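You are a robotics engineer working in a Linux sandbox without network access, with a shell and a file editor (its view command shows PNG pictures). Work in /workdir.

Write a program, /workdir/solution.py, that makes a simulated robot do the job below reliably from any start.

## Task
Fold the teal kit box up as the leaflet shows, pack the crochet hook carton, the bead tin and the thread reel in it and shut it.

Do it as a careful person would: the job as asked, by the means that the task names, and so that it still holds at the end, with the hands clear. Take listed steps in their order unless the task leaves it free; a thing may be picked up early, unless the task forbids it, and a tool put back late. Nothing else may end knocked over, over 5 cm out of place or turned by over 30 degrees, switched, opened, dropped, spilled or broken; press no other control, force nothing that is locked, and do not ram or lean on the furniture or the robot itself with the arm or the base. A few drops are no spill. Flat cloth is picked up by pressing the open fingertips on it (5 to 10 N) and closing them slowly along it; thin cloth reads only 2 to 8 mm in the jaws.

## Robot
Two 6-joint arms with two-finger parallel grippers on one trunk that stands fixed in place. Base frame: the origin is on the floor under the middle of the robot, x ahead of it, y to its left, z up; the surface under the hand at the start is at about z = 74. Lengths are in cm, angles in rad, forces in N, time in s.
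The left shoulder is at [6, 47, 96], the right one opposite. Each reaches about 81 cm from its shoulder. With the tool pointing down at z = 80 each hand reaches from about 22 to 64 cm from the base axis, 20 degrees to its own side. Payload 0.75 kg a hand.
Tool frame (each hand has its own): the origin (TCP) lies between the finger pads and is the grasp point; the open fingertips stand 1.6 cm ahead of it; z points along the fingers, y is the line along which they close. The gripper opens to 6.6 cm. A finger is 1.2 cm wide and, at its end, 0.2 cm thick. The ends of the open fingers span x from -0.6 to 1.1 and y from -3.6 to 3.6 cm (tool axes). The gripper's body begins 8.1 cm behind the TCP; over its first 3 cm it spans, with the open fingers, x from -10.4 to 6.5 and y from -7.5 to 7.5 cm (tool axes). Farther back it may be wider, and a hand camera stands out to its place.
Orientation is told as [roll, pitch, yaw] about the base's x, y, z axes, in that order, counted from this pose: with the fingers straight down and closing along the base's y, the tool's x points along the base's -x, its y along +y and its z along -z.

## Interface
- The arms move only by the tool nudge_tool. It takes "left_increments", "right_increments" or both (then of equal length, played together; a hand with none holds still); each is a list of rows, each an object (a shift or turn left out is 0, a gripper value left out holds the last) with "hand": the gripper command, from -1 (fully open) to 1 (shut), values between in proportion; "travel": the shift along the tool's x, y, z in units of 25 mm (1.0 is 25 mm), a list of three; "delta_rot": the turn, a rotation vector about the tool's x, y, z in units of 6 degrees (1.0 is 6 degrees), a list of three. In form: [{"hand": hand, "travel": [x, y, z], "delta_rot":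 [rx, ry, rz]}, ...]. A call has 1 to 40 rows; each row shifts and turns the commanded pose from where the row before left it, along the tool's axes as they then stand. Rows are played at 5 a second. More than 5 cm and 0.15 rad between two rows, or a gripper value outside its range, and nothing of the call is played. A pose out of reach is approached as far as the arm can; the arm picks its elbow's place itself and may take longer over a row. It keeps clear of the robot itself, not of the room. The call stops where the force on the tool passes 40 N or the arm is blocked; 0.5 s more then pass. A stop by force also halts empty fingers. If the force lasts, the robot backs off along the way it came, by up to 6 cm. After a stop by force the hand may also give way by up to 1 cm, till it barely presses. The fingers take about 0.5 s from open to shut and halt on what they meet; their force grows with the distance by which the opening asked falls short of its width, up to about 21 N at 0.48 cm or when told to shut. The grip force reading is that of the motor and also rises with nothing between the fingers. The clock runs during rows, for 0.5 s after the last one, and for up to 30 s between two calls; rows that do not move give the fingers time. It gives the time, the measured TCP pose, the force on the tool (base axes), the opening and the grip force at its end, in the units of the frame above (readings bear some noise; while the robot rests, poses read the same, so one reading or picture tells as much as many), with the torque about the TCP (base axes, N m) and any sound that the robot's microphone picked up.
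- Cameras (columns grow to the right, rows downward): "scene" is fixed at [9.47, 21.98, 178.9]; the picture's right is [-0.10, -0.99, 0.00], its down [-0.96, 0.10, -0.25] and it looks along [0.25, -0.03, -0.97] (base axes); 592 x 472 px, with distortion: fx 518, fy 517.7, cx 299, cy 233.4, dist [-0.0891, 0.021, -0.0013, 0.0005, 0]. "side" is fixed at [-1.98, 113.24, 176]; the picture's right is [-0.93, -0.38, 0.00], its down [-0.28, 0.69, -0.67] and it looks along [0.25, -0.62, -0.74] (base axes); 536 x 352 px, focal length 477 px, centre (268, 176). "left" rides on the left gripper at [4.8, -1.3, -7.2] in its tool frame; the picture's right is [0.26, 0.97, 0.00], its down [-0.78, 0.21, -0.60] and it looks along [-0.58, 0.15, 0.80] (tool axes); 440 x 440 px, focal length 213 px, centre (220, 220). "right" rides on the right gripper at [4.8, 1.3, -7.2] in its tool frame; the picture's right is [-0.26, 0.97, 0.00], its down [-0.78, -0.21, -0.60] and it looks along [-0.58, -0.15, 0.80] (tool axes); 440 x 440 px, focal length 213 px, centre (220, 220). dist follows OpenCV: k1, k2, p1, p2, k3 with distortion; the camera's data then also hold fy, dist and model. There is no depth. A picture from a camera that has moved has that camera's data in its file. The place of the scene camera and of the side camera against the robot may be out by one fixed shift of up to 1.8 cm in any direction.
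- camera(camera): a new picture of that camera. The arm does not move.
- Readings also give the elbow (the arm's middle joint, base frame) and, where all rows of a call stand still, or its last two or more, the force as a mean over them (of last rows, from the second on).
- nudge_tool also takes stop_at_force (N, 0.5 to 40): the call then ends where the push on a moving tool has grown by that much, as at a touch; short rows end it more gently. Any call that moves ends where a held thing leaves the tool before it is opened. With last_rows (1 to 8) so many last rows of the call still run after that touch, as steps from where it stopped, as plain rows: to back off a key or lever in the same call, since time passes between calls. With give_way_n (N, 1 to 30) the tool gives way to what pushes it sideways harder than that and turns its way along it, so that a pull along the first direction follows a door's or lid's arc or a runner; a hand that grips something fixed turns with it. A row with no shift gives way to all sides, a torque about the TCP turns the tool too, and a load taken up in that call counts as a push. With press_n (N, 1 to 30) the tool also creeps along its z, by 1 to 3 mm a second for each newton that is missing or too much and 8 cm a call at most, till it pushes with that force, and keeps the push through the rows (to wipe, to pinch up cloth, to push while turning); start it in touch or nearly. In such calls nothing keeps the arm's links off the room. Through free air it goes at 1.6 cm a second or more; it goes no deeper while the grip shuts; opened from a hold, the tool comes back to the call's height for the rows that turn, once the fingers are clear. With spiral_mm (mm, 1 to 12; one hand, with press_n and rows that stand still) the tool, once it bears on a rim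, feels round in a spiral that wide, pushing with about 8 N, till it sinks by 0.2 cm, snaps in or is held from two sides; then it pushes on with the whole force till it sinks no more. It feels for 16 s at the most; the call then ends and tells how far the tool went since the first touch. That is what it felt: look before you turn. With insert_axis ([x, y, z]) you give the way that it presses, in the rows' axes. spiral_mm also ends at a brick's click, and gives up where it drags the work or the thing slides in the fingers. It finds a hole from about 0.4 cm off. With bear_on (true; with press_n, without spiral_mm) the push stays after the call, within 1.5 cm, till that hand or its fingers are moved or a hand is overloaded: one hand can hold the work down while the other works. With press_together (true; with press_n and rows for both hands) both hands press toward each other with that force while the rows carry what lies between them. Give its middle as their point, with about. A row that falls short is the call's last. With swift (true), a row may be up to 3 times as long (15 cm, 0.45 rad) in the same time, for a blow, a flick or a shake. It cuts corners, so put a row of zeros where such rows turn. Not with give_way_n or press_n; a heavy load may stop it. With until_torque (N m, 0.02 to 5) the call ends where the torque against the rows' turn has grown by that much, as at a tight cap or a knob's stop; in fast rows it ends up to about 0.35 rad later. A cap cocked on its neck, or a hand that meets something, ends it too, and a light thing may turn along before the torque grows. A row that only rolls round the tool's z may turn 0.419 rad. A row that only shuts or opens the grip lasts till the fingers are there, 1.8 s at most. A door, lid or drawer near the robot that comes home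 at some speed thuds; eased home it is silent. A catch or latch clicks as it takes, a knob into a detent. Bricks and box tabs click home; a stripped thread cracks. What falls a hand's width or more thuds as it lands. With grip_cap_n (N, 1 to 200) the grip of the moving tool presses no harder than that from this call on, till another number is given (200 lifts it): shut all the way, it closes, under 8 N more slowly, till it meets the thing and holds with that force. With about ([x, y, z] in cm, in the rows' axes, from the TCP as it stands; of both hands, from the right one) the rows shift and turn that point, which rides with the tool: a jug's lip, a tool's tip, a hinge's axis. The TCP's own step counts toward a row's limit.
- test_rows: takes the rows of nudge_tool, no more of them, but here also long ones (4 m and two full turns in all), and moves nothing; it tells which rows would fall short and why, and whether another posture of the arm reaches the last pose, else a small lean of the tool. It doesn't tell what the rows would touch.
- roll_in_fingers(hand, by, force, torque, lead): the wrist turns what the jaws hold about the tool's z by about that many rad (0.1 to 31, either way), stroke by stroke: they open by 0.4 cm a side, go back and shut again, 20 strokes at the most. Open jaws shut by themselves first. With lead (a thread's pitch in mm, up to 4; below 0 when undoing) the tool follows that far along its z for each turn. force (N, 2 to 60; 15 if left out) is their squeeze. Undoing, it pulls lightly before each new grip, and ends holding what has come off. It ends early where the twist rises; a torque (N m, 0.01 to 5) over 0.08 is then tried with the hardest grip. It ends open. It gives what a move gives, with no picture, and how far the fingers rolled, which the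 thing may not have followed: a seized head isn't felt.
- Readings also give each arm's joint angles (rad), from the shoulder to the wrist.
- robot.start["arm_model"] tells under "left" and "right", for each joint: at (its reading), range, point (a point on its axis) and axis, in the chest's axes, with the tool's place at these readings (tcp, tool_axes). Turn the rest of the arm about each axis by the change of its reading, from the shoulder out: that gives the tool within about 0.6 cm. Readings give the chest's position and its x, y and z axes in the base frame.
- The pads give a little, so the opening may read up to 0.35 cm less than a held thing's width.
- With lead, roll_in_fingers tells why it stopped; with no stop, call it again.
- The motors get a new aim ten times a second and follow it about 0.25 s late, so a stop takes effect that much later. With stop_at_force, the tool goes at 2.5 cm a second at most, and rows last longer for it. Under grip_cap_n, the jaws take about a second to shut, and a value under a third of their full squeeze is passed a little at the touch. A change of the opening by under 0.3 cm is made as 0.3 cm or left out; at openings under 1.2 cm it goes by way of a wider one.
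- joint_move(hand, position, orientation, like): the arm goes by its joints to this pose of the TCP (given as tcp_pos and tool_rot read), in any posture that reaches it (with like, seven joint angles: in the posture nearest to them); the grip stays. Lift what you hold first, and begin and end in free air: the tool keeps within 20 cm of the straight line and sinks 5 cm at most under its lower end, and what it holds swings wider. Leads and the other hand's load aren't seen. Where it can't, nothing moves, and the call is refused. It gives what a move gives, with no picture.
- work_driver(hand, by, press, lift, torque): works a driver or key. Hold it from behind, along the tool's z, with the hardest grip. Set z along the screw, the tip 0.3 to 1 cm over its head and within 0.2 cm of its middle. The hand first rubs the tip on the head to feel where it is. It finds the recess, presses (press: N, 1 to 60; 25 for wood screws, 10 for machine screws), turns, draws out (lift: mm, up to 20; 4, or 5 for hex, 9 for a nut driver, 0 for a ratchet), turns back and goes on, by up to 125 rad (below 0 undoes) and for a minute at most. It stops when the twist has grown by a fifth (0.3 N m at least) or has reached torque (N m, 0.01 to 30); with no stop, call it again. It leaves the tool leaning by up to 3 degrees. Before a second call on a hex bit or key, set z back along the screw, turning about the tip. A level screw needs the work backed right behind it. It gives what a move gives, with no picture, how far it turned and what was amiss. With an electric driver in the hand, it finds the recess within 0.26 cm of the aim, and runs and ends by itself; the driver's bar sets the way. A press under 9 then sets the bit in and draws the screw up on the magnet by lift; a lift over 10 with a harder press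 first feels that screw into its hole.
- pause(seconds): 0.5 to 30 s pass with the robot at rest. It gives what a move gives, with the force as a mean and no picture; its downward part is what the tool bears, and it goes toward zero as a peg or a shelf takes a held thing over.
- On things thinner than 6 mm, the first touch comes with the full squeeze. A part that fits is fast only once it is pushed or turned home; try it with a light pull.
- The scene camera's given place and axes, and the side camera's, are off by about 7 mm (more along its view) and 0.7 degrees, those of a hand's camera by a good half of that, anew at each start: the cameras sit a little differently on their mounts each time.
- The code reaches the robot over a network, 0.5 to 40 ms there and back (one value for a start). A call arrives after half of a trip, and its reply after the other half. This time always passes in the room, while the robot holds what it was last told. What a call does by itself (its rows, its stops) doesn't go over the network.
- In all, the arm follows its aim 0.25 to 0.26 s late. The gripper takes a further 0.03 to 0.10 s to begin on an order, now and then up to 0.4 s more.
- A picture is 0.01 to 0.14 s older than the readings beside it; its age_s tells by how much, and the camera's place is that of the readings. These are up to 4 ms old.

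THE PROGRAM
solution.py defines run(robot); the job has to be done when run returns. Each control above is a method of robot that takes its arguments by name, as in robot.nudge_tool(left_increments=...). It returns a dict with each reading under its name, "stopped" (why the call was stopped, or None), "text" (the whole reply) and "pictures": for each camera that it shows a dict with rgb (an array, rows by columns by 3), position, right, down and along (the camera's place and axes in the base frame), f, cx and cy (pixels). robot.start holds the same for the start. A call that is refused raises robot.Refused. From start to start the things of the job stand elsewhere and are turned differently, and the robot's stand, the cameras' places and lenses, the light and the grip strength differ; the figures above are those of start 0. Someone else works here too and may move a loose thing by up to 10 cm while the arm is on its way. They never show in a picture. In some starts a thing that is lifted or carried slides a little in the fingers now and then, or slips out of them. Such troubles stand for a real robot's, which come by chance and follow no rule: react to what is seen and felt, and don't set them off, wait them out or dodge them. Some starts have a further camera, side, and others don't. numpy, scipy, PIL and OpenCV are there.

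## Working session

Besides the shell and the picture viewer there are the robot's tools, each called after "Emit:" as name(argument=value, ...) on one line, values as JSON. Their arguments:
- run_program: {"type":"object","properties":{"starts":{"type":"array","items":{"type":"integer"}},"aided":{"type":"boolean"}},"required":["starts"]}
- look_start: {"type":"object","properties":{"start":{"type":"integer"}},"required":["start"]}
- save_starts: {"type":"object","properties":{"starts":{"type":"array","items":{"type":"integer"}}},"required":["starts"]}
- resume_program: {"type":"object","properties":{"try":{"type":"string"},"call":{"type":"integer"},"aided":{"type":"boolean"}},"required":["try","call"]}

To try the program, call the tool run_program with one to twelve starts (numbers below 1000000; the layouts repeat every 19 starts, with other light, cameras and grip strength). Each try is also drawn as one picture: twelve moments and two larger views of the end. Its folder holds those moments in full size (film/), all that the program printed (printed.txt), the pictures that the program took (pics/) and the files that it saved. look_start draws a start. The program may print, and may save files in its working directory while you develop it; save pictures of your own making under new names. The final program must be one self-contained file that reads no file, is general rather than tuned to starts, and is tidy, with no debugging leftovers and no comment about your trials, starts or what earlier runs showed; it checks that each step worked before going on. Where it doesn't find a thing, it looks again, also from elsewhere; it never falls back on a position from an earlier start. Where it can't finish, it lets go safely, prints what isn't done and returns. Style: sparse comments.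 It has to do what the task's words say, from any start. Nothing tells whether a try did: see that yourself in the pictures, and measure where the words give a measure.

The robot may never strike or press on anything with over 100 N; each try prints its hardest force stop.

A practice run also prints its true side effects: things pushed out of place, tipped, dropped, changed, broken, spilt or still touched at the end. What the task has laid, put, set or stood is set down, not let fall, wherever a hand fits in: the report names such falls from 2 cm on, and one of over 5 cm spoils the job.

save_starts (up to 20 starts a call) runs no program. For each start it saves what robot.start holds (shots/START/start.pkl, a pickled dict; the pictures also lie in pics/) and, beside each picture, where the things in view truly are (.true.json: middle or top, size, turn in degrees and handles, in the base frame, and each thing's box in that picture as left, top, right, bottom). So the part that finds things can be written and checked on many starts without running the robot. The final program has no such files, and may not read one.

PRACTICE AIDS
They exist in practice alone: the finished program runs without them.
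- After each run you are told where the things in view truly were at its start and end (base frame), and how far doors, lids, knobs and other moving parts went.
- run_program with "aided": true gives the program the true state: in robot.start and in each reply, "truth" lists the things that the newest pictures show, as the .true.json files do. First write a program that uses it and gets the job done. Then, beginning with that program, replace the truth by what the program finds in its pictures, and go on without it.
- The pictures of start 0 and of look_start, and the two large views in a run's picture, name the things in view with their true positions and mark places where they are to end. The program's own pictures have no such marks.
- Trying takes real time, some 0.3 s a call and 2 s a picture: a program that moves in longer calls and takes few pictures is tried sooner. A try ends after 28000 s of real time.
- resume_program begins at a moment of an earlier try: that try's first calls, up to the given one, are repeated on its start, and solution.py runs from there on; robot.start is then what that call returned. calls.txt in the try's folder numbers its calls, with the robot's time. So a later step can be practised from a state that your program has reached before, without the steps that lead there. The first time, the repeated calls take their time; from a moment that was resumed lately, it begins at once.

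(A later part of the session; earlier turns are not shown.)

```bash
cd /workdir && ls && wc -l src/*.py
```

```text
core.py
data.py
dev.py
dry.py
ed.py
fl.py
fv.sh
mk.py
mk.sh
mock.py
montage.py
old
pics
pm.py
prim.py
rect.py
reg.py
rl.py
runs
shots
sm.py
solution.py
src
start0
t_a.py
t_b.py
t_c.py
t_cal1.py
t_cal2.py
t_cl.py
t_cw.py
t_d.py
t_d2.py
t_e.py
t_ed.py
t_f.py
t_fit1.py
t_g.py
t_h.py
t_tip.py
t_top.py
t_x.py
te.py
ti.py
top.py
tr.py
v
vis.py
x_drop.py
x_jam.py
x_tuck.py
xlib.py
  164 src/a_geom.py
  188 src/b_model.py
  254 src/c_track.py
   95 src/d_items.py
  211 src/e_hands.py
  321 src/f_bench.py
  462 src/g_fold.py
  113 src/h_job.py
 1808 total
```

```bash
cd /workdir && cat src/f_bench.py
```

```text
# ---------------------------------------------------------------- finding and moving things on the bench

FOLDING_PLACE, PACKING_PLACE = vec(39.5, 19), vec(38.5, -1.5)
WORKING_ROOM = [PACKING_PLACE + np.array([(u0, v0), (u1, v0), (u1, 20), (u0, 20)])
                for u0, u1, v0 in ((-9, 9, -20), (-11, 12, -9), (1.5, 7.5, -32))]
END = {-1: 'near', 1: 'far'}


def glide(box, goal):
    """The box's centre and turn along a slide that ends square at the goal."""
    start = vec(box['x'], box['y'])
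    return [(vec(*start + (goal - start) * k, TABLE), about(UP, box['yaw'] * (1 - k))) for k in np.linspace(0, 1, 7)]


def footprints(box, poses):
    """For each panel, its corners over the table in all of the box's poses."""
    return [np.vstack([points @ R.T + centre for centre, R in poses])[:, :2] for points in box.corners()]


def survey_poses(hand, box, count=7):
    """Poses that show the blank from many sides, the most upright one first."""
    random, poses = np.random.RandomState(1), []
    for _ in range(6000):
        tip = vec(*random.uniform((30, box['y'] - 24, TABLE + 9), (46, box['y'] + 22, TABLE + 16)))
        pose = tip_at(tip, leaning(hand, tip, *random.uniform((0, -170, -110), (50, 170, 110))), OPEN)
        sight = unit(box.point(0, 0) - pose.p - pose.R @ vec(4.8, 0, -7.2))
        in_view = sight @ pose.R @ vec(-.5, 0, .87) > .87 and sight[2] < -.5
        if in_view and 28 < (pose.p - 9 * pose.R[:, 2])[0] < 45 and margin(hand, [pose]) > .8:
            poses.append(pose)
            if len(poses) == 80:
                break
    if len(poses) < count:
        raise Failure(f'the {hand} hand cannot get a view of the blank')
    joints = np.array([inverse(hand, pose.p, pose.R) for pose in poses]) * (2, 2, 2, 1, 1.5, .5)
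    chosen = [int(np.argmin([pose.R[2, 2] + .1 * abs(q[5]) for pose, q in zip(poses, joints)]))]
    while len(chosen) < count:
        chosen.append(int(np.linalg.norm(joints[:, None] - joints[chosen], axis=2).min(1).argmax()))
    return [poses[k] for k in chosen]


def viewpoints(hand, spot, distance):
    for lean, spin, bearing in ((5, 0, 0), (20, 70, -40), (20, -70, 40), (25, 0, 0), (35, 60, 20), (35, -60, -20), (45, 0, 0)):
        R = leaning(hand, spot, lean, spin, bearing)
        pose = tip_at(spot - distance * R[:, 2], R, OPEN)
        if margin(hand, [pose]) > 0 and pose.p[0] > 25:
            yield pose


class Bench:
    """Keeps track of the box and the things, and moves them about."""

    def __init__(self, robot):
        self.box = Tracker()
        self.hands = Hands(robot, self.box)
        self.things = {}
        for hand in SHOULDER:
            data, pose = robot.start['pictures'][hand], self.hands.read(hand)
            axes = np.array([data['right'], data['down'], data['along']])
            self.box.mounts[hand] = pose.R.T @ (data['position'] - pose.p), axes @ pose.R

    def stow_both(self):
        for hand in SHOULDER:
            self.hands.stow(hand)

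    def calibrate(self):
        """Finds the flat blank and learns from many views of it how each arm and camera errs."""
        box, hands = self.box, self.hands
        self.stow_both()
        box.restart(FOLDING_PLACE)
        scene = hands.picture('scene')
        box.search(scene, range(-80, 81, 4))
        if not box.observe(scene):
            raise Setback('the flat blank cannot be seen')
        for hand in SHOULDER:
            pictures = []
            for pose in survey_poses(hand, box):
                hands.travel(hand, pose, height=14)
                pictures.append(hands.picture(hand))
            hands.stow(hand)
            box.fit_fingertips(hand, pictures)
            fingers = np.uint8(np.median([picture.known for picture in pictures], 0) < .5)
            hands.clear[hand] = np.float32(1 - fingers)
            for picture in pictures:
                picture.known *= hands.clear[hand]
            if sum(box.observe(picture) for picture in pictures) < len(pictures) - 1:
                raise Setback('the views of the blank do not agree')
        for camera in ('scene', *SHOULDER):
            box.settle(camera)

    def watch(self, y=None):
        """Posts the right hand in front of the box, clear of the left, for its camera to look on."""
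        point = vec(38, (self.box['y'] if y is None else y) - 35, TABLE + 16)
        poses = [tip_at(point, about(UP, 90) @ frame(vec(sin(lean), 0, -cos(lean)), vec(0, 1, 0)), OPEN) for lean in (50, 40, 30)]
        self.hands.park('right', next((pose for pose in poses if margin('right', [pose]) > 0), poses[-1]))

    def look(self, *hands, guesses=()):
        """Measures the box with the scene camera and these hands' cameras, from where they are.

        Each guess gives angles and spreads for some folds; the one that fits best holds.
        """
        box, pictures = self.box, [self.hands.picture(camera) for camera in ('scene', *hands)]
        for picture in pictures:
            picture.hide([(vec(*xy, TABLE + 1), KINDS[name].width / 2 + .5)
                          for name, spot in self.things.items() for xy in spine(name, spot)], *box.eye(picture))
        for doubtful in (False, True):
            fits = []
            for guess in guesses or [{}]:
                box.guess(guess)
                trial = deepcopy(box)
                if doubtful:
                    trial.doubt()
                if trial.observe(*pictures):
                    fits.append(trial)
            if fits:
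                best = min(fits, key=lambda fit: fit.cost)
                box.state, box.P = best.state, best.P
                return True
        return False

    def inspect(self, hand, u, v, *others, folds=(), guesses=()):
        """Measures the box from over (u, v) till the folds are known; looks for it afresh if it has moved."""
        box = self.box
        for _ in range(2):
            for pose in list(viewpoints(hand, box.point(u, v, 2), max(18, box.height() + 3)))[:3]:
                self.hands.travel(hand, pose)
                if self.look(hand, *others, guesses=guesses) and all(box.spread(name) < 4.5 for name in folds):
                    return
            self.stow_both()
            box.search(self.hands.picture('scene'), range(-40, 41, 4))
            self.look(guesses=guesses)
        raise Setback('the box does not look as it should')

    def check(self, hands, u, v, *folds, guesses=()):
        """Measures the box after it was handled, and moves the first of the hands for that only if need be."""
        self.box.jostle()
        seen = self.look(*hands, guesses=guesses)
        if not seen or any(self.box.spread(name) > 4 for name in folds):
            self.inspect(hands[0], u, v, *hands[1:], folds=folds, guesses=() if seen else guesses)

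    def let_up(self, hand, by=8):
        touch = self.hands.aim[hand]._replace(force=np.zeros(3))
        self.hands.move(hand, touch, shifted(touch, by * UP))

    def drag_blank(self, goal):
        """Draws the flat blank to a place under both fingertips."""
        box, hands = self.box, self.hands
        point = box.point(-1, 4, CARD)
        touch = tip_at(point, leaning('left', point, 12), OPEN)
        pressing = touch._replace(force=-14 * UP)
        hands.travel('left', shifted(touch, 1.2 * UP))
        hands.move('left', touch, pressing, shifted(pressing, vec(*goal, TABLE) - box.point(0, 0)), step=1)
        self.let_up('left')
        box.guess({'x': (goal[0], 3), 'y': (goal[1], 3), 'yaw': (box['yaw'], 6)})
        self.check(('left', 'right'), 0, 0)

    def slide_box(self, goal, within=.8):
        """Takes the box by a standing side, slides it to a place and squares it."""
        box, hands = self.box, self.hands
        end = -1 if box['near side'] > 60 else 1
        for _ in range(4):
            if np.linalg.norm((box['x'], box['y']) - goal) < within and abs(box['yaw']) < 3 * within:
                return
            self.watch(min(box['y'], goal[1]))

            def way(pitch):
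                return [Crease('left', centre + R @ vec(8.6 * end, 4, 0), R @ vec(end, 0, 0), pitch, sign).middle((0, 3.5), 0)
                        for centre, R in glide(box, goal)]

            sign = Crease('left', box.point(8.6 * end, 4), box.direction(end, 0)).sign
            path = way(next((pitch for pitch in (0, 10, 20) if margin('left', way(pitch)) > 0), 30))
            pinch = shifted(path[0], box.direction(4.4 * end * cos(box[END[end] + ' side']), 0, -.2))
            hands.travel('left', shifted(pinch, 3.7 * UP)._replace(gap=4))
            hands.move('left', pinch)
            hands.move('left', pinch._replace(gap=0))
            hands.move('left', *path, step=1.5, turn=3.5)
            free = path[-1]._replace(gap=OPEN)
            hands.move('left', free, free, free, shifted(free, 6 * UP))
            box.guess({'x': (goal[0], 1.5), 'y': (goal[1], 1.5), 'yaw': (0, 5)})
            box.loosen(END[end] + ' side', 3)
            self.check(('left', 'right'), 0, 3)
        raise Setback('the box does not slide to its place')

    def note_things(self, picture, names=KINDS, misfit=.3):
        """Takes down where a picture shows the things. Returns the names of those it shows."""
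        shown = set()
        for name in names:
            before = self.things[name].xy if name in self.things else PACKING_PLACE
            seen = [(m + np.linalg.norm(spot.xy - before) / 150, spot)
                    for m, spot in sightings(name, picture, self.box.eye(picture)) if m < misfit]
            if seen:
                self.things[name] = min(seen, key=lambda sighting: sighting[0])[1]
                shown.add(name)
        return shown

    def find_things(self, names=KINDS):
        """Looks over the table, from more places if need be, till all the things named are seen."""
        self.stow_both()
        missing = set(names) - self.note_things(self.hands.picture('scene'), names, .35)
        for hand, x, y in (('right', 42, -12), ('right', 50, -24), ('right', 34, -26), ('right', 38, 2), ('left', 46, 8)):
            for pose in list(viewpoints(hand, vec(x, y, TABLE), 24))[:bool(missing)]:
                self.hands.stow('left' if hand == 'right' else 'right')
                self.hands.travel(hand, pose, height=16)
                missing -= self.note_things(self.hands.picture(hand), missing)
        if missing:
            raise Setback(f'the {" and the ".join(missing)} cannot be seen')

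    def look_closely(self, hand, name):
        for attempt in range(2):
            for pose in list(viewpoints(hand, vec(*self.things[name].xy, TABLE + 1), 12))[:3]:
                before = self.things[name].xy
                self.hands.travel(hand, pose)
                if self.note_things(self.hands.picture(hand), [name], .2):
                    if np.linalg.norm(self.things[name].xy - before) < 4:
                        return
                    break
            else:
                self.find_things([name])
        raise Setback(f'the {name} cannot be seen from close by')

    def others(self, name):
        return [(other, spot) for other, spot in self.things.items() if other != name]

    def grip(self, hand, name, there):
        return grips(hand, name, self.things[name], there, Relief(self.box, self.others(name)))

    def carry(self, hand, name, there, in_box=False):
        """Takes a thing where it is seen to be and sets it down at a spot."""
        hands, width = self.hands, KINDS[name].width
        hands.stow('left' if hand == 'right' else 'right')
        self.look_closely(hand, name)
        here = self.things[name]
        score, taking, setting = self.grip(hand, name, there)
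        if score < -5:
            raise Setback(f'the {hand} hand cannot take the {name}')
        over = 7.2 if self.box['near side'] > 20 and (in_box or here.xy[1] > self.box['y'] - 15) else 3.5
        grasp = tip_at(vec(*here.xy, TABLE + .55), taking, min(OPEN, width + 2))
        hands.travel(hand, shifted(grasp, 3 * UP))
        hands.move(hand, grasp, step=1)
        hands.move(hand, grasp._replace(gap=0), cap=12)
        grasp = grasp._replace(gap=None)
        put = tip_at(vec(*there.xy, hands.tip(hand)[2] + CARD * in_box - .1), setting)
        lifted, above = shifted(grasp, over * UP), shifted(put, over * UP)
        held = abs(hands.gap(hand) - width + .1) < .45
        held = held and hands.move(hand, lifted, *swing(hand, lifted, above), *[shifted(put, 2.5 * UP)] * 2, turn=7, tries=1)
        if held and hands.gap(hand) > width - .7:
            hands.trim(hand)
            hands.move(hand, put, step=.8)
            self.things[name] = there
        else:
            held = False
        end = hands.aim[hand]._replace(gap=min(OPEN, max(hands.gap(hand), width) + 1))
        hands.move(hand, end, cap=200)
        hands.move(hand, shifted(end, max(0, TABLE + 9 - end.p[2]) * UP), step=1.5)
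        if not held:
            raise Setback(f'the {name} did not stay in the grip')

    def free_spot(self, name, areas, others, cost, berth=2.5):
        """The cheapest spot on the table that is clear of the areas and a berth from the other things, or None."""
        plan, radius = Plan(), KINDS[name].width / 2
        distances, options = plan.distances(areas), []
        for xy in Plan((34, -28), (59, 0), 1).xy.reshape(-1, 2):
            for heading in (0, 90) if name == 'carton' else (0,):
                points = spine(name, Spot(xy, heading))
                if (points > (33.5, -28.5)).all() and (points[:, 0] < np.where(points[:, 1] < -14, 58.5, 52)).all():
                    clear = distances[tuple(plan.cells(points).T)].min() - radius
                    apart = min([room(points, *other) - radius for other in others], default=9)
                    if clear > .5 and apart > berth:
                        options.append((cost(xy) + 30 * max(1.5 - clear, 3.5 - apart, 0), Spot(xy, heading)))
        return min(options, key=lambda option: option[0])[1] if options else None

    def spot_at_hand(self, name, areas, others, berth=2.5):
        def cost(xy):
            return np.linalg.norm(xy - self.things[name].xy) + 5 * max(self.reach('right', xy) - 57, 0)

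        return self.free_spot(name, areas, others, cost, berth)

    def clear_way(self, goal):
        """Sets aside what lies where the box is to slide, where the hands are to work, or too far for the right hand."""
        box, plan = self.box, Plan()
        poses = glide(box, goal)
        areas = footprints(box, poses) + WORKING_ROOM
        if box['near side'] < 10:
            areas += footprints(box, [(centre, poses[0][1]) for centre, _ in poses])
        distances, wanted = plan.distances(areas), {}

        def claims(name):
            return [(other, spot) for other, spot in wanted.items() if other != name and spot]

        def in_way(name, farthest, slack=0.0):
            points = spine(name, self.things[name])
            space = min([distances[tuple(plan.cells(points).T)].min() - .3] + [room(points, *claim) - 3 for claim in claims(name)])
            return space + slack < KINDS[name].width / 2 or self.reach('right', self.things[name].xy) > farthest

        def set_aside(name, farthest, berth):
            others = self.others(name) + claims(name)
            if self.reach('right', self.things[name].xy) > 66.5:
                spot = self.free_spot(name, footprints(box, poses[:1]), others,
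                                      lambda xy: max(self.reach(hand, xy) for hand in SHOULDER), berth)
                if spot:
                    self.carry('left', name, spot)
            spot = in_way(name, farthest) and self.spot_at_hand(name, areas, others, berth)
            if spot:
                self.carry('right', name, spot)
                wanted.pop(name, None)
            return spot

        self.find_things()
        for name in ('carton', 'tin', 'reel') * 4:
            if not set_aside(name, 61, 2.5) and not wanted and in_way(name, 66.5):
                wanted[name] = self.spot_at_hand(name, areas, [])
        wanted.clear()
        for name in KINDS:
            set_aside(name, 66.5, 1)
        if any(in_way(name, 66.5, 1.2) for name in KINDS):
            raise Setback('there is no room to set the things aside')

    @staticmethod
    def reach(hand, xy):
        return np.linalg.norm(xy - SHOULDER[hand][:2])
```

```bash
cd /workdir && cat src/h_job.py src/d_items.py
```

```text
# ---------------------------------------------------------------- the job

PACKED = {'tin': (-3.8, -2), 'reel': (3.8, -2.2), 'carton': (0, 3.5)}


class Job(Folder):
    def make_room(self):
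        self.clear_way(FOLDING_PLACE)

    def fold_sides(self):
        box = self.box
        if max(box['near side'], box['far side']) < 10 and (box['x'] > 42.5 or self.crease('near side').pitch > 10):
            self.watch()
            self.drag_blank(FOLDING_PLACE + (2, 0))
        for name in sorted(('near side', 'far side'), reverse=box.point(-8.6, 1)[0] > 30):
            self.fold_flap(name, 86, FOLDING_PLACE)

    def crease_inner_wall(self):
        self.fold_flap('inner', 20.5, FOLDING_PLACE)

    def make_room_in_front(self):
        self.clear_way(PACKING_PLACE)

    def fold_wings(self):
        self.slide_box(PACKING_PLACE, 1)
        self.fold_flap('far wing', 89.5, PACKING_PLACE, 1.4)
        # farther out, so that the press on the near wing falls on the table and the hand clears the robot
        place = PACKING_PLACE + (2.6, 0)
        self.slide_box(place, 1)
        self.fold_flap('near wing', 89.5, place, 1.4)

    def fold_lid_flap(self):
        # no farther than need be: its spring holds the lid shut
        self.fold_flap('flap', 72, PACKING_PLACE, 2.6)

    def place_of(self, name):
        return Spot(self.box.point(*PACKED[name])[:2], self.box['yaw'])

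    def is_packed(self, name):
        """Whether a thing lies in its place, clear of where the flap and the wings come down."""
        spot, place = self.things[name], self.place_of(name)
        off = np.abs((spot.xy - place.xy) @ about(UP, place.heading)[:2, :2])
        if name == 'carton':
            return (off < (.7, 1.3)).all() and abs(sin(spot.heading - place.heading)) < .18
        return (off < 1.2).all()

    def put_in(self, name):
        if self.reach('right', self.things[name].xy) > 61 and self.grip('right', name, self.place_of(name))[0] < -1.5:
            spot = self.spot_at_hand(name, WORKING_ROOM[1:2], self.others(name))
            if spot:
                self.carry('right', name, spot)
        self.carry('right', name, self.place_of(name), in_box=True)

    def pack(self):
        for _ in range(10):
            self.hands.stow('left')
            self.box.jostle(.5, 1.5)
            self.inspect('right', 0, 0)
            unseen = set(PACKED) - self.note_things(self.hands.picture('right'), PACKED, .2)
            if all(map(self.is_packed, PACKED)):
                for name in unseen:
                    self.look_closely('right', name)
            loose = [name for name in PACKED if not self.is_packed(name)]
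            if not loose:
                return
            try:
                self.put_in(loose[0])
            except Setback:
                self.let_go()
        raise Setback('the things are not all in the box')

    STEPS = (('find the blank', Bench.calibrate), ('make room', make_room), ('fold the sides', fold_sides),
             ('crease the inner wall', crease_inner_wall), ('make room in front', make_room_in_front),
             ('fold the front ears', Folder.fold_front_ears), ('lock the front wall', Folder.fold_front),
             ('fold the back ears', Folder.fold_back_ears), ('fold the wings', fold_wings), ('fold the flap', fold_lid_flap),
             ('raise the back wall', Folder.crease_back), ('pack the things', pack), ('shut the lid', Folder.shut))

    def let_go(self):
        """Opens both hands where they are and lifts them clear."""
        hands = self.hands
        hands.pressing.clear()
        for hand in SHOULDER:
            try:
                here = hands.pose(hand)._replace(gap=min(OPEN, hands.gap(hand) + 1.5))
                hands.move(hand, here, here, raised(hand, here, 10), cap=200)
            except (Setback, hands.robot.Refused):
                hands.resync(hand)

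    def attempt(self, step):
        for tries_left in range(4, -1, -1):
            try:
                return step(self)
            except (Setback, self.hands.robot.Refused) as trouble:
                if not tries_left:
                    raise Failure(trouble)
                self.let_go()

    def work(self, first=0):
        for n, (_, step) in list(enumerate(self.STEPS))[first:]:
            try:
                self.attempt(step)
            except Failure as trouble:
                print(f'Stopped, as {trouble}. Not done: {", ".join(name for name, _ in self.STEPS[n:])}.')
                self.let_go()
                break
        try:
            self.stow_both()
        except (Setback, self.hands.robot.Refused) as trouble:
            print(f'The hands are not stowed: {trouble}.')


def run(robot):
    Job(robot).work()
# ---------------------------------------------------------------- the things to pack

# hues and size of the coloured part seen from above, its height, and the thing's length and width
Kind = namedtuple('Kind', 'hues size level length width')
KINDS = {'tin': Kind((318, 356), (4.3, 4.3), 1.8, 4.9, 4.9),
         'reel': Kind((250, 295), (2.7, 2.7), 1.8, 4.2, 4.2),
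         'carton': Kind((38, 66), (14.3, 3.3), .85, 14, 2.6)}
Spot = namedtuple('Spot', 'xy heading')


def sightings(name, picture, eye):
    """Patches of the thing's colour and size that stand out from their ground, as (misfit, spot), best first."""
    kind, plan, found = KINDS[name], Plan((14, -46), (76, 60), 6), []
    hsv = cv2.cvtColor(np.float32(cv2.GaussianBlur(picture.rgb, (0, 0), .6)), cv2.COLOR_RGB2HSV)

    def coloured(least, slack):
        image = cv2.inRange(hsv, (kind.hues[0] - slack, least, 35), (kind.hues[1] + slack, 1, 255))
        return np.uint8(plan.of(picture, image, *eye, kind.level) > 127)

    for least, bridged in ((.23, 7), (.38, 7), (.23, 1), (.3, 3)):
        faint, patches = coloured(.65 * least, 10), cv2.morphologyEx(coloured(least, 0), cv2.MORPH_CLOSE, disc(bridged))
        for contour in cv2.findContours(patches, cv2.RETR_EXTERNAL, cv2.CHAIN_APPROX_NONE)[0]:
            points = np.float32(contour[:, 0, ::-1] / plan.per_cm + plan.low)
            middle, sides, heading = cv2.minAreaRect(points)
            if min(sides) < 1.2 or cv2.contourArea(points) < .55 * np.prod(sides):
                continue
            misfit = np.hypot(*np.log((np.sort(sides)[::-1] + .2) / kind.size) * (1, .4 if name == 'carton' else 1))
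            rim, inside = (cv2.drawContours(np.zeros_like(faint), [contour], 0, 1, width) for width in (20, -1))
            if misfit < .45 and faint[(rim > 0) & (cv2.dilate(inside, disc(11)) == 0)].mean() < .35:
                found.append((misfit, Spot(vec(*middle), heading + 90 * (sides[1] > sides[0]))))
    return sorted(found, key=lambda sighting: sighting[0])


def spine(name, spot):
    """Points along a thing's middle, half its width from its outline."""
    reach = (KINDS[name].length - KINDS[name].width) / 2
    return spot.xy + np.outer(np.linspace(-reach, reach, int(reach) + 1), polar(spot.heading))


def room(points, name, spot):
    """The least distance from points on the table to a thing."""
    return np.linalg.norm(points[:, None] - spine(name, spot), axis=2).min() - KINDS[name].width / 2


def grip_axes(heading, tilt):
    """Tool axes with level jaws that close across the heading."""
    return about(UP, heading) @ frame(vec(sin(tilt), 0, -cos(tilt)), vec(0, 1, 0))


def hand_points(gap):
    """Points on the outside of the fingers and on the underside of the gripper, in tool axes."""
    points = [(.25 + a * wide, side * (gap / 2 + b * thick), z) for side in (-1, 1) for a in (-1, 0, 1) for b in (0, 1)
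              for z, wide, thick in ((1.6, .6, .2), (0, 1.2, .9), (-1.6, 1.8, 1.6), (-3.4, 2.5, 2.3))]
    for xs, ys, z in (((-2.8, 2.3), (-7.7, -4, 0, 4, 7.7), -7), ((-10.5, -8, -5.5), (-2.3, 0, 2.3), -9.6), ((4.4, 6.6), (-2.3, 0, 2.3), -6.4)):
        points += [(x, y, z) for x in xs for y in ys]
    return np.array(points)


class Relief(Plan):
    """How high the box, the other things and the robot's platform stand, with a narrow and with a wide berth."""

    def __init__(self, box, others):
        super().__init__(per_cm=4)
        heights = np.float32(25 * (self.xy[..., 0] < 19.3))
        shapes = [(box.point(0, 0)[:2] + corners[:, :2] @ about(UP, box['yaw'])[:2, :2].T, corners[:, 2].max(), .3)
                  for corners in box.corners() if corners[:, 2].max() > 1]
        shapes += [(spine(name, spot)[[0, -1]], 1.9, KINDS[name].width) for name, spot in others]
        for points, height, width in sorted(shapes, key=lambda shape: shape[1]):
            cells = self.cells(points)[:, ::-1].copy()
            cv2.fillConvexPoly(heights, cells, height)
            cv2.polylines(heights, [cells], True, height, int(width * self.per_cm))
        self.layers = [cv2.dilate(heights, disc(size)) for size in (3, 9)]

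    def crowding(self, points):
        cells, h = tuple(self.cells(points[:, :2]).T), points[:, 2] - TABLE
        return sum(weight * ((layer[cells] > 0) & (h < layer[cells] + more)).any()
                   for layer, more, weight in zip(self.layers, (0, .8), (1.5, .4)))


def grips(hand, name, here, there, relief):
    """How well a hand can take a thing here and set it down there, and its axes for both."""
    def rate(spot, R):
        ways = [tip_at(vec(*spot.xy, TABLE + h), R) for h in (.5, 7)]
        points = ways[0].p + hand_points(KINDS[name].width + (1.7 if spot is here else 1)) @ R.T
        return min(margin(hand, ways), .5) - relief.crowding(points) + .05 * R[:, 0] @ unit((SHOULDER[hand] - ways[0].p) * FLAT)

    def best(spot, tilt):
        headings = spot.heading + np.arange(0, 360, 180 if name == 'carton' else 22.5)
        return max(((rate(spot, R), R) for R in (grip_axes(h, tilt) for h in headings)), key=lambda pair: pair[0])

    options = []
    for tilt in (0, 10, -10, 20, -20, 30, -30, 40):
        taking, setting = best(here, tilt), best(there, tilt)
        options.append((taking[0] + setting[0] - 1 - .008 * abs(tilt), taking[1], setting[1]))
    return max(options, key=lambda option: option[0])
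```

```bash
cd /workdir && ls runs | tail -12; grep -c "would meet" runs/066_start*/trace.txt; awk '/== 1 /,/== 2 /' runs/066_start76/trace.txt | grep -v "\. travel" | cut -c1-170 | head -70
```

```text
065_start72
065_start73
066_start74
066_start75
066_start76
066_start77
066_start78
066_start79
066_start80
066_start81
066_start82
066_start83
runs/066_start74/trace.txt:0
runs/066_start75/trace.txt:0
runs/066_start76/trace.txt:0
runs/066_start77/trace.txt:0
runs/066_start78/trace.txt:0
runs/066_start79/trace.txt:0
runs/066_start80/trace.txt:0
runs/066_start81/trace.txt:0
runs/066_start82/trace.txt:0
runs/066_start83/trace.txt:0
 37 == 1 make room
 37 find_things
 38   THINGS s tin [29.4 -0.3] h18 [-0.4 -0.1] reel [52.8 10.8] h90 [-0.1  0.3] carton [ 38.3 -11.6] h161 [ 0.1 -0.1]
 38 carry right carton Spot(xy=array([ 51., -19.]), heading=90)
 40   THINGS r carton [ 38.5 -11.1] h161 [0.3 0.4]
 42   . carry  R3 (-10.31 -43.87 0.42) g4.60/0 F[2, 3, 4]  box [35.4, 33.7, 74.1] 17.0 t0
 43   . carry  R1 (-10.47 -43.92 0.17) g2.52/10 F[-1, 0, 4]  box [35.4, 33.7, 74.1] 17.0 t0
 44   . carry  R20 (-1.40 -55.15 2.36) g2.50/10 F[-7, -5, 3]  box [35.4, 33.7, 74.1] 17.0 t0
 45   . carry  R4 (-1.15 -55.31 0.16) g2.52/10 F[-11, -6, 7]  box [35.4, 33.7, 74.1] 17.0 t0
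 46   . carry  R1 (-1.09 -55.38 0.10) g3.65/1 F[-7, -5, 8]  box [35.4, 33.7, 74.1] 17.0 t0
 47   . carry  R5 (-0.89 -55.34 7.53) g3.62/0 F[-3, -1, -6]  box [35.4, 33.7, 74.1] 17.0 t0
 47 carry right tin Spot(xy=array([ 34., -26.]), heading=0)
 49   THINGS r tin [29.8  0.2] h45 [-0.   0.4]
 51   . carry  R3 (-15.05 -30.68 0.69) g6.60/0 F[-2, -5, 5]  box [35.4, 33.7, 74.1] 17.0 t0
 52   . carry  R1 (-15.21 -30.83 0.19) g0.00/0 F[-2, -6, 2]  box [35.4, 33.7, 74.1] 17.0 t0
 53   . carry  R1 (-15.22 -30.83 0.17) g5.90/0 F[0, 0, 2]  box [35.4, 33.7, 74.1] 17.0 t0
 54   . carry  R5 (-14.93 -30.62 7.26) g5.90/0 F[0, -2, -7]  box [35.4, 33.7, 74.1] 17.0 t0
 54 SETBACK carry the tin did not stay in the grip
 55   .   L3 (-3.27 12.07 22.88) g6.60/0 F[0, 0, -7]  box [35.4, 33.7, 74.1] 17.0 t0
 56   .   R3 (-14.62 -30.57 8.25) g6.60/0 F[-1, -3, -8]  box [35.4, 33.7, 74.1] 17.0 t0
 56 find_things
 57   MISS right [-0.29  0.17 -0.55] 1.3
 58   THINGS s tin [23.6  1.3] h153 [-0.3 -0.1] reel [52.8 10.8] h90 [-0.1  0.3] carton [ 51.2 -20.1] h90 [ 0.3 -0.2]
 58 carry left reel Spot(xy=array([34., -1.]), heading=0)
 60   THINGS l reel [52.6 10.9] h90 [-0.3  0.5]
 62   . carry  L3 (9.69 -27.32 0.40) g6.20/0 F[1, -2, 4]  box [35.4, 33.7, 74.1] 17.0 t0
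 63   . carry  L1 (9.59 -27.30 0.08) g4.10/10 F[1, -1, 4]  box [35.4, 33.7, 74.1] 17.0 t0
 64   . carry  L21 (-5.27 -31.39 3.49) g4.10/9 F[7, -8, -6]  box [35.4, 33.7, 74.1] 17.0 t0
 65   . carry  L3 (-5.39 -31.42 3.52) g6.60/0 F[6, -8, -5]  box [35.4, 33.7, 74.1] 17.0 t0
 66   . carry  L2 (-5.53 -31.34 3.66) g0.00/0 F[2, -3, -5]  box [35.4, 33.7, 74.1] 17.0 t0
 68 DROP 1 0.72 [('tin', [23.9, 1.4, 74.9], 0), ('reel', [40.5, 1.2, 74.9], 0), ('carton', [50.9, -19.9, 74.8], 0)]
 69   . carry  L1 (-5.52 -31.31 3.68) g5.25/0 F[0, 0, -5]  box [35.4, 33.7, 74.1] 17.0 t0
 70   . carry  L3 (-5.37 -31.48 7.21) g5.25/0 F[0, 0, -7]  box [35.4, 33.7, 74.1] 17.0 t0
 70 SETBACK carry the reel did not stay in the grip
 71   .   L3 (-5.42 -31.61 8.22) g6.60/0 F[1, 0, -5]  box [35.4, 33.7, 74.1] 17.0 t0
 72   .   R3 (-30.53 -72.51 21.85) g6.60/0 F[8, 1, 2]  box [35.4, 33.7, 74.1] 17.0 t0
 72 find_things
 73   MISS left [-0.63  0.1  -0.43] 0.7
 74   THINGS s tin [23.6  1.3] h153 [-0.3 -0.1] reel [40.2  1.4] h90 [-0.2  0.2] carton [ 51.2 -20.1] h90 [ 0.3 -0.2]
 74 carry right reel Spot(xy=array([ 36., -26.]), heading=0)
 76   THINGS r reel [40.5  1.5] h90 [0.  0.3]
 78   . carry  R3 (-4.61 -32.74 0.61) g6.20/0 F[4, 5, 4]  box [35.4, 33.7, 74.1] 17.0 t0
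 79   . carry  R1 (-4.74 -32.83 0.23) g4.10/10 F[2, 0, 5]  box [35.4, 33.7, 74.1] 17.0 t0
 80   . carry  R20 (-17.71 -57.39 2.38) g4.10/10 F[3, 2, 5]  box [35.4, 33.7, 74.1] 17.0 t0
 81   . carry  R4 (-17.43 -57.35 0.57) g4.10/10 F[-3, -2, 13]  box [35.4, 33.7, 74.1] 17.0 t0
 82   . carry  R1 (-17.55 -57.37 0.18) g5.20/0 F[0, -1, 7]  box [35.4, 33.7, 74.1] 17.0 t0
 83   . carry  R5 (-17.28 -57.28 7.53) g5.20/0 F[-2, -2, -9]  box [35.4, 33.7, 74.1] 17.0 t0
 83 -- calls 46  box [35.4, 33.7, 74.1] 17.0 t0
 83 == 2 fold the sides
```

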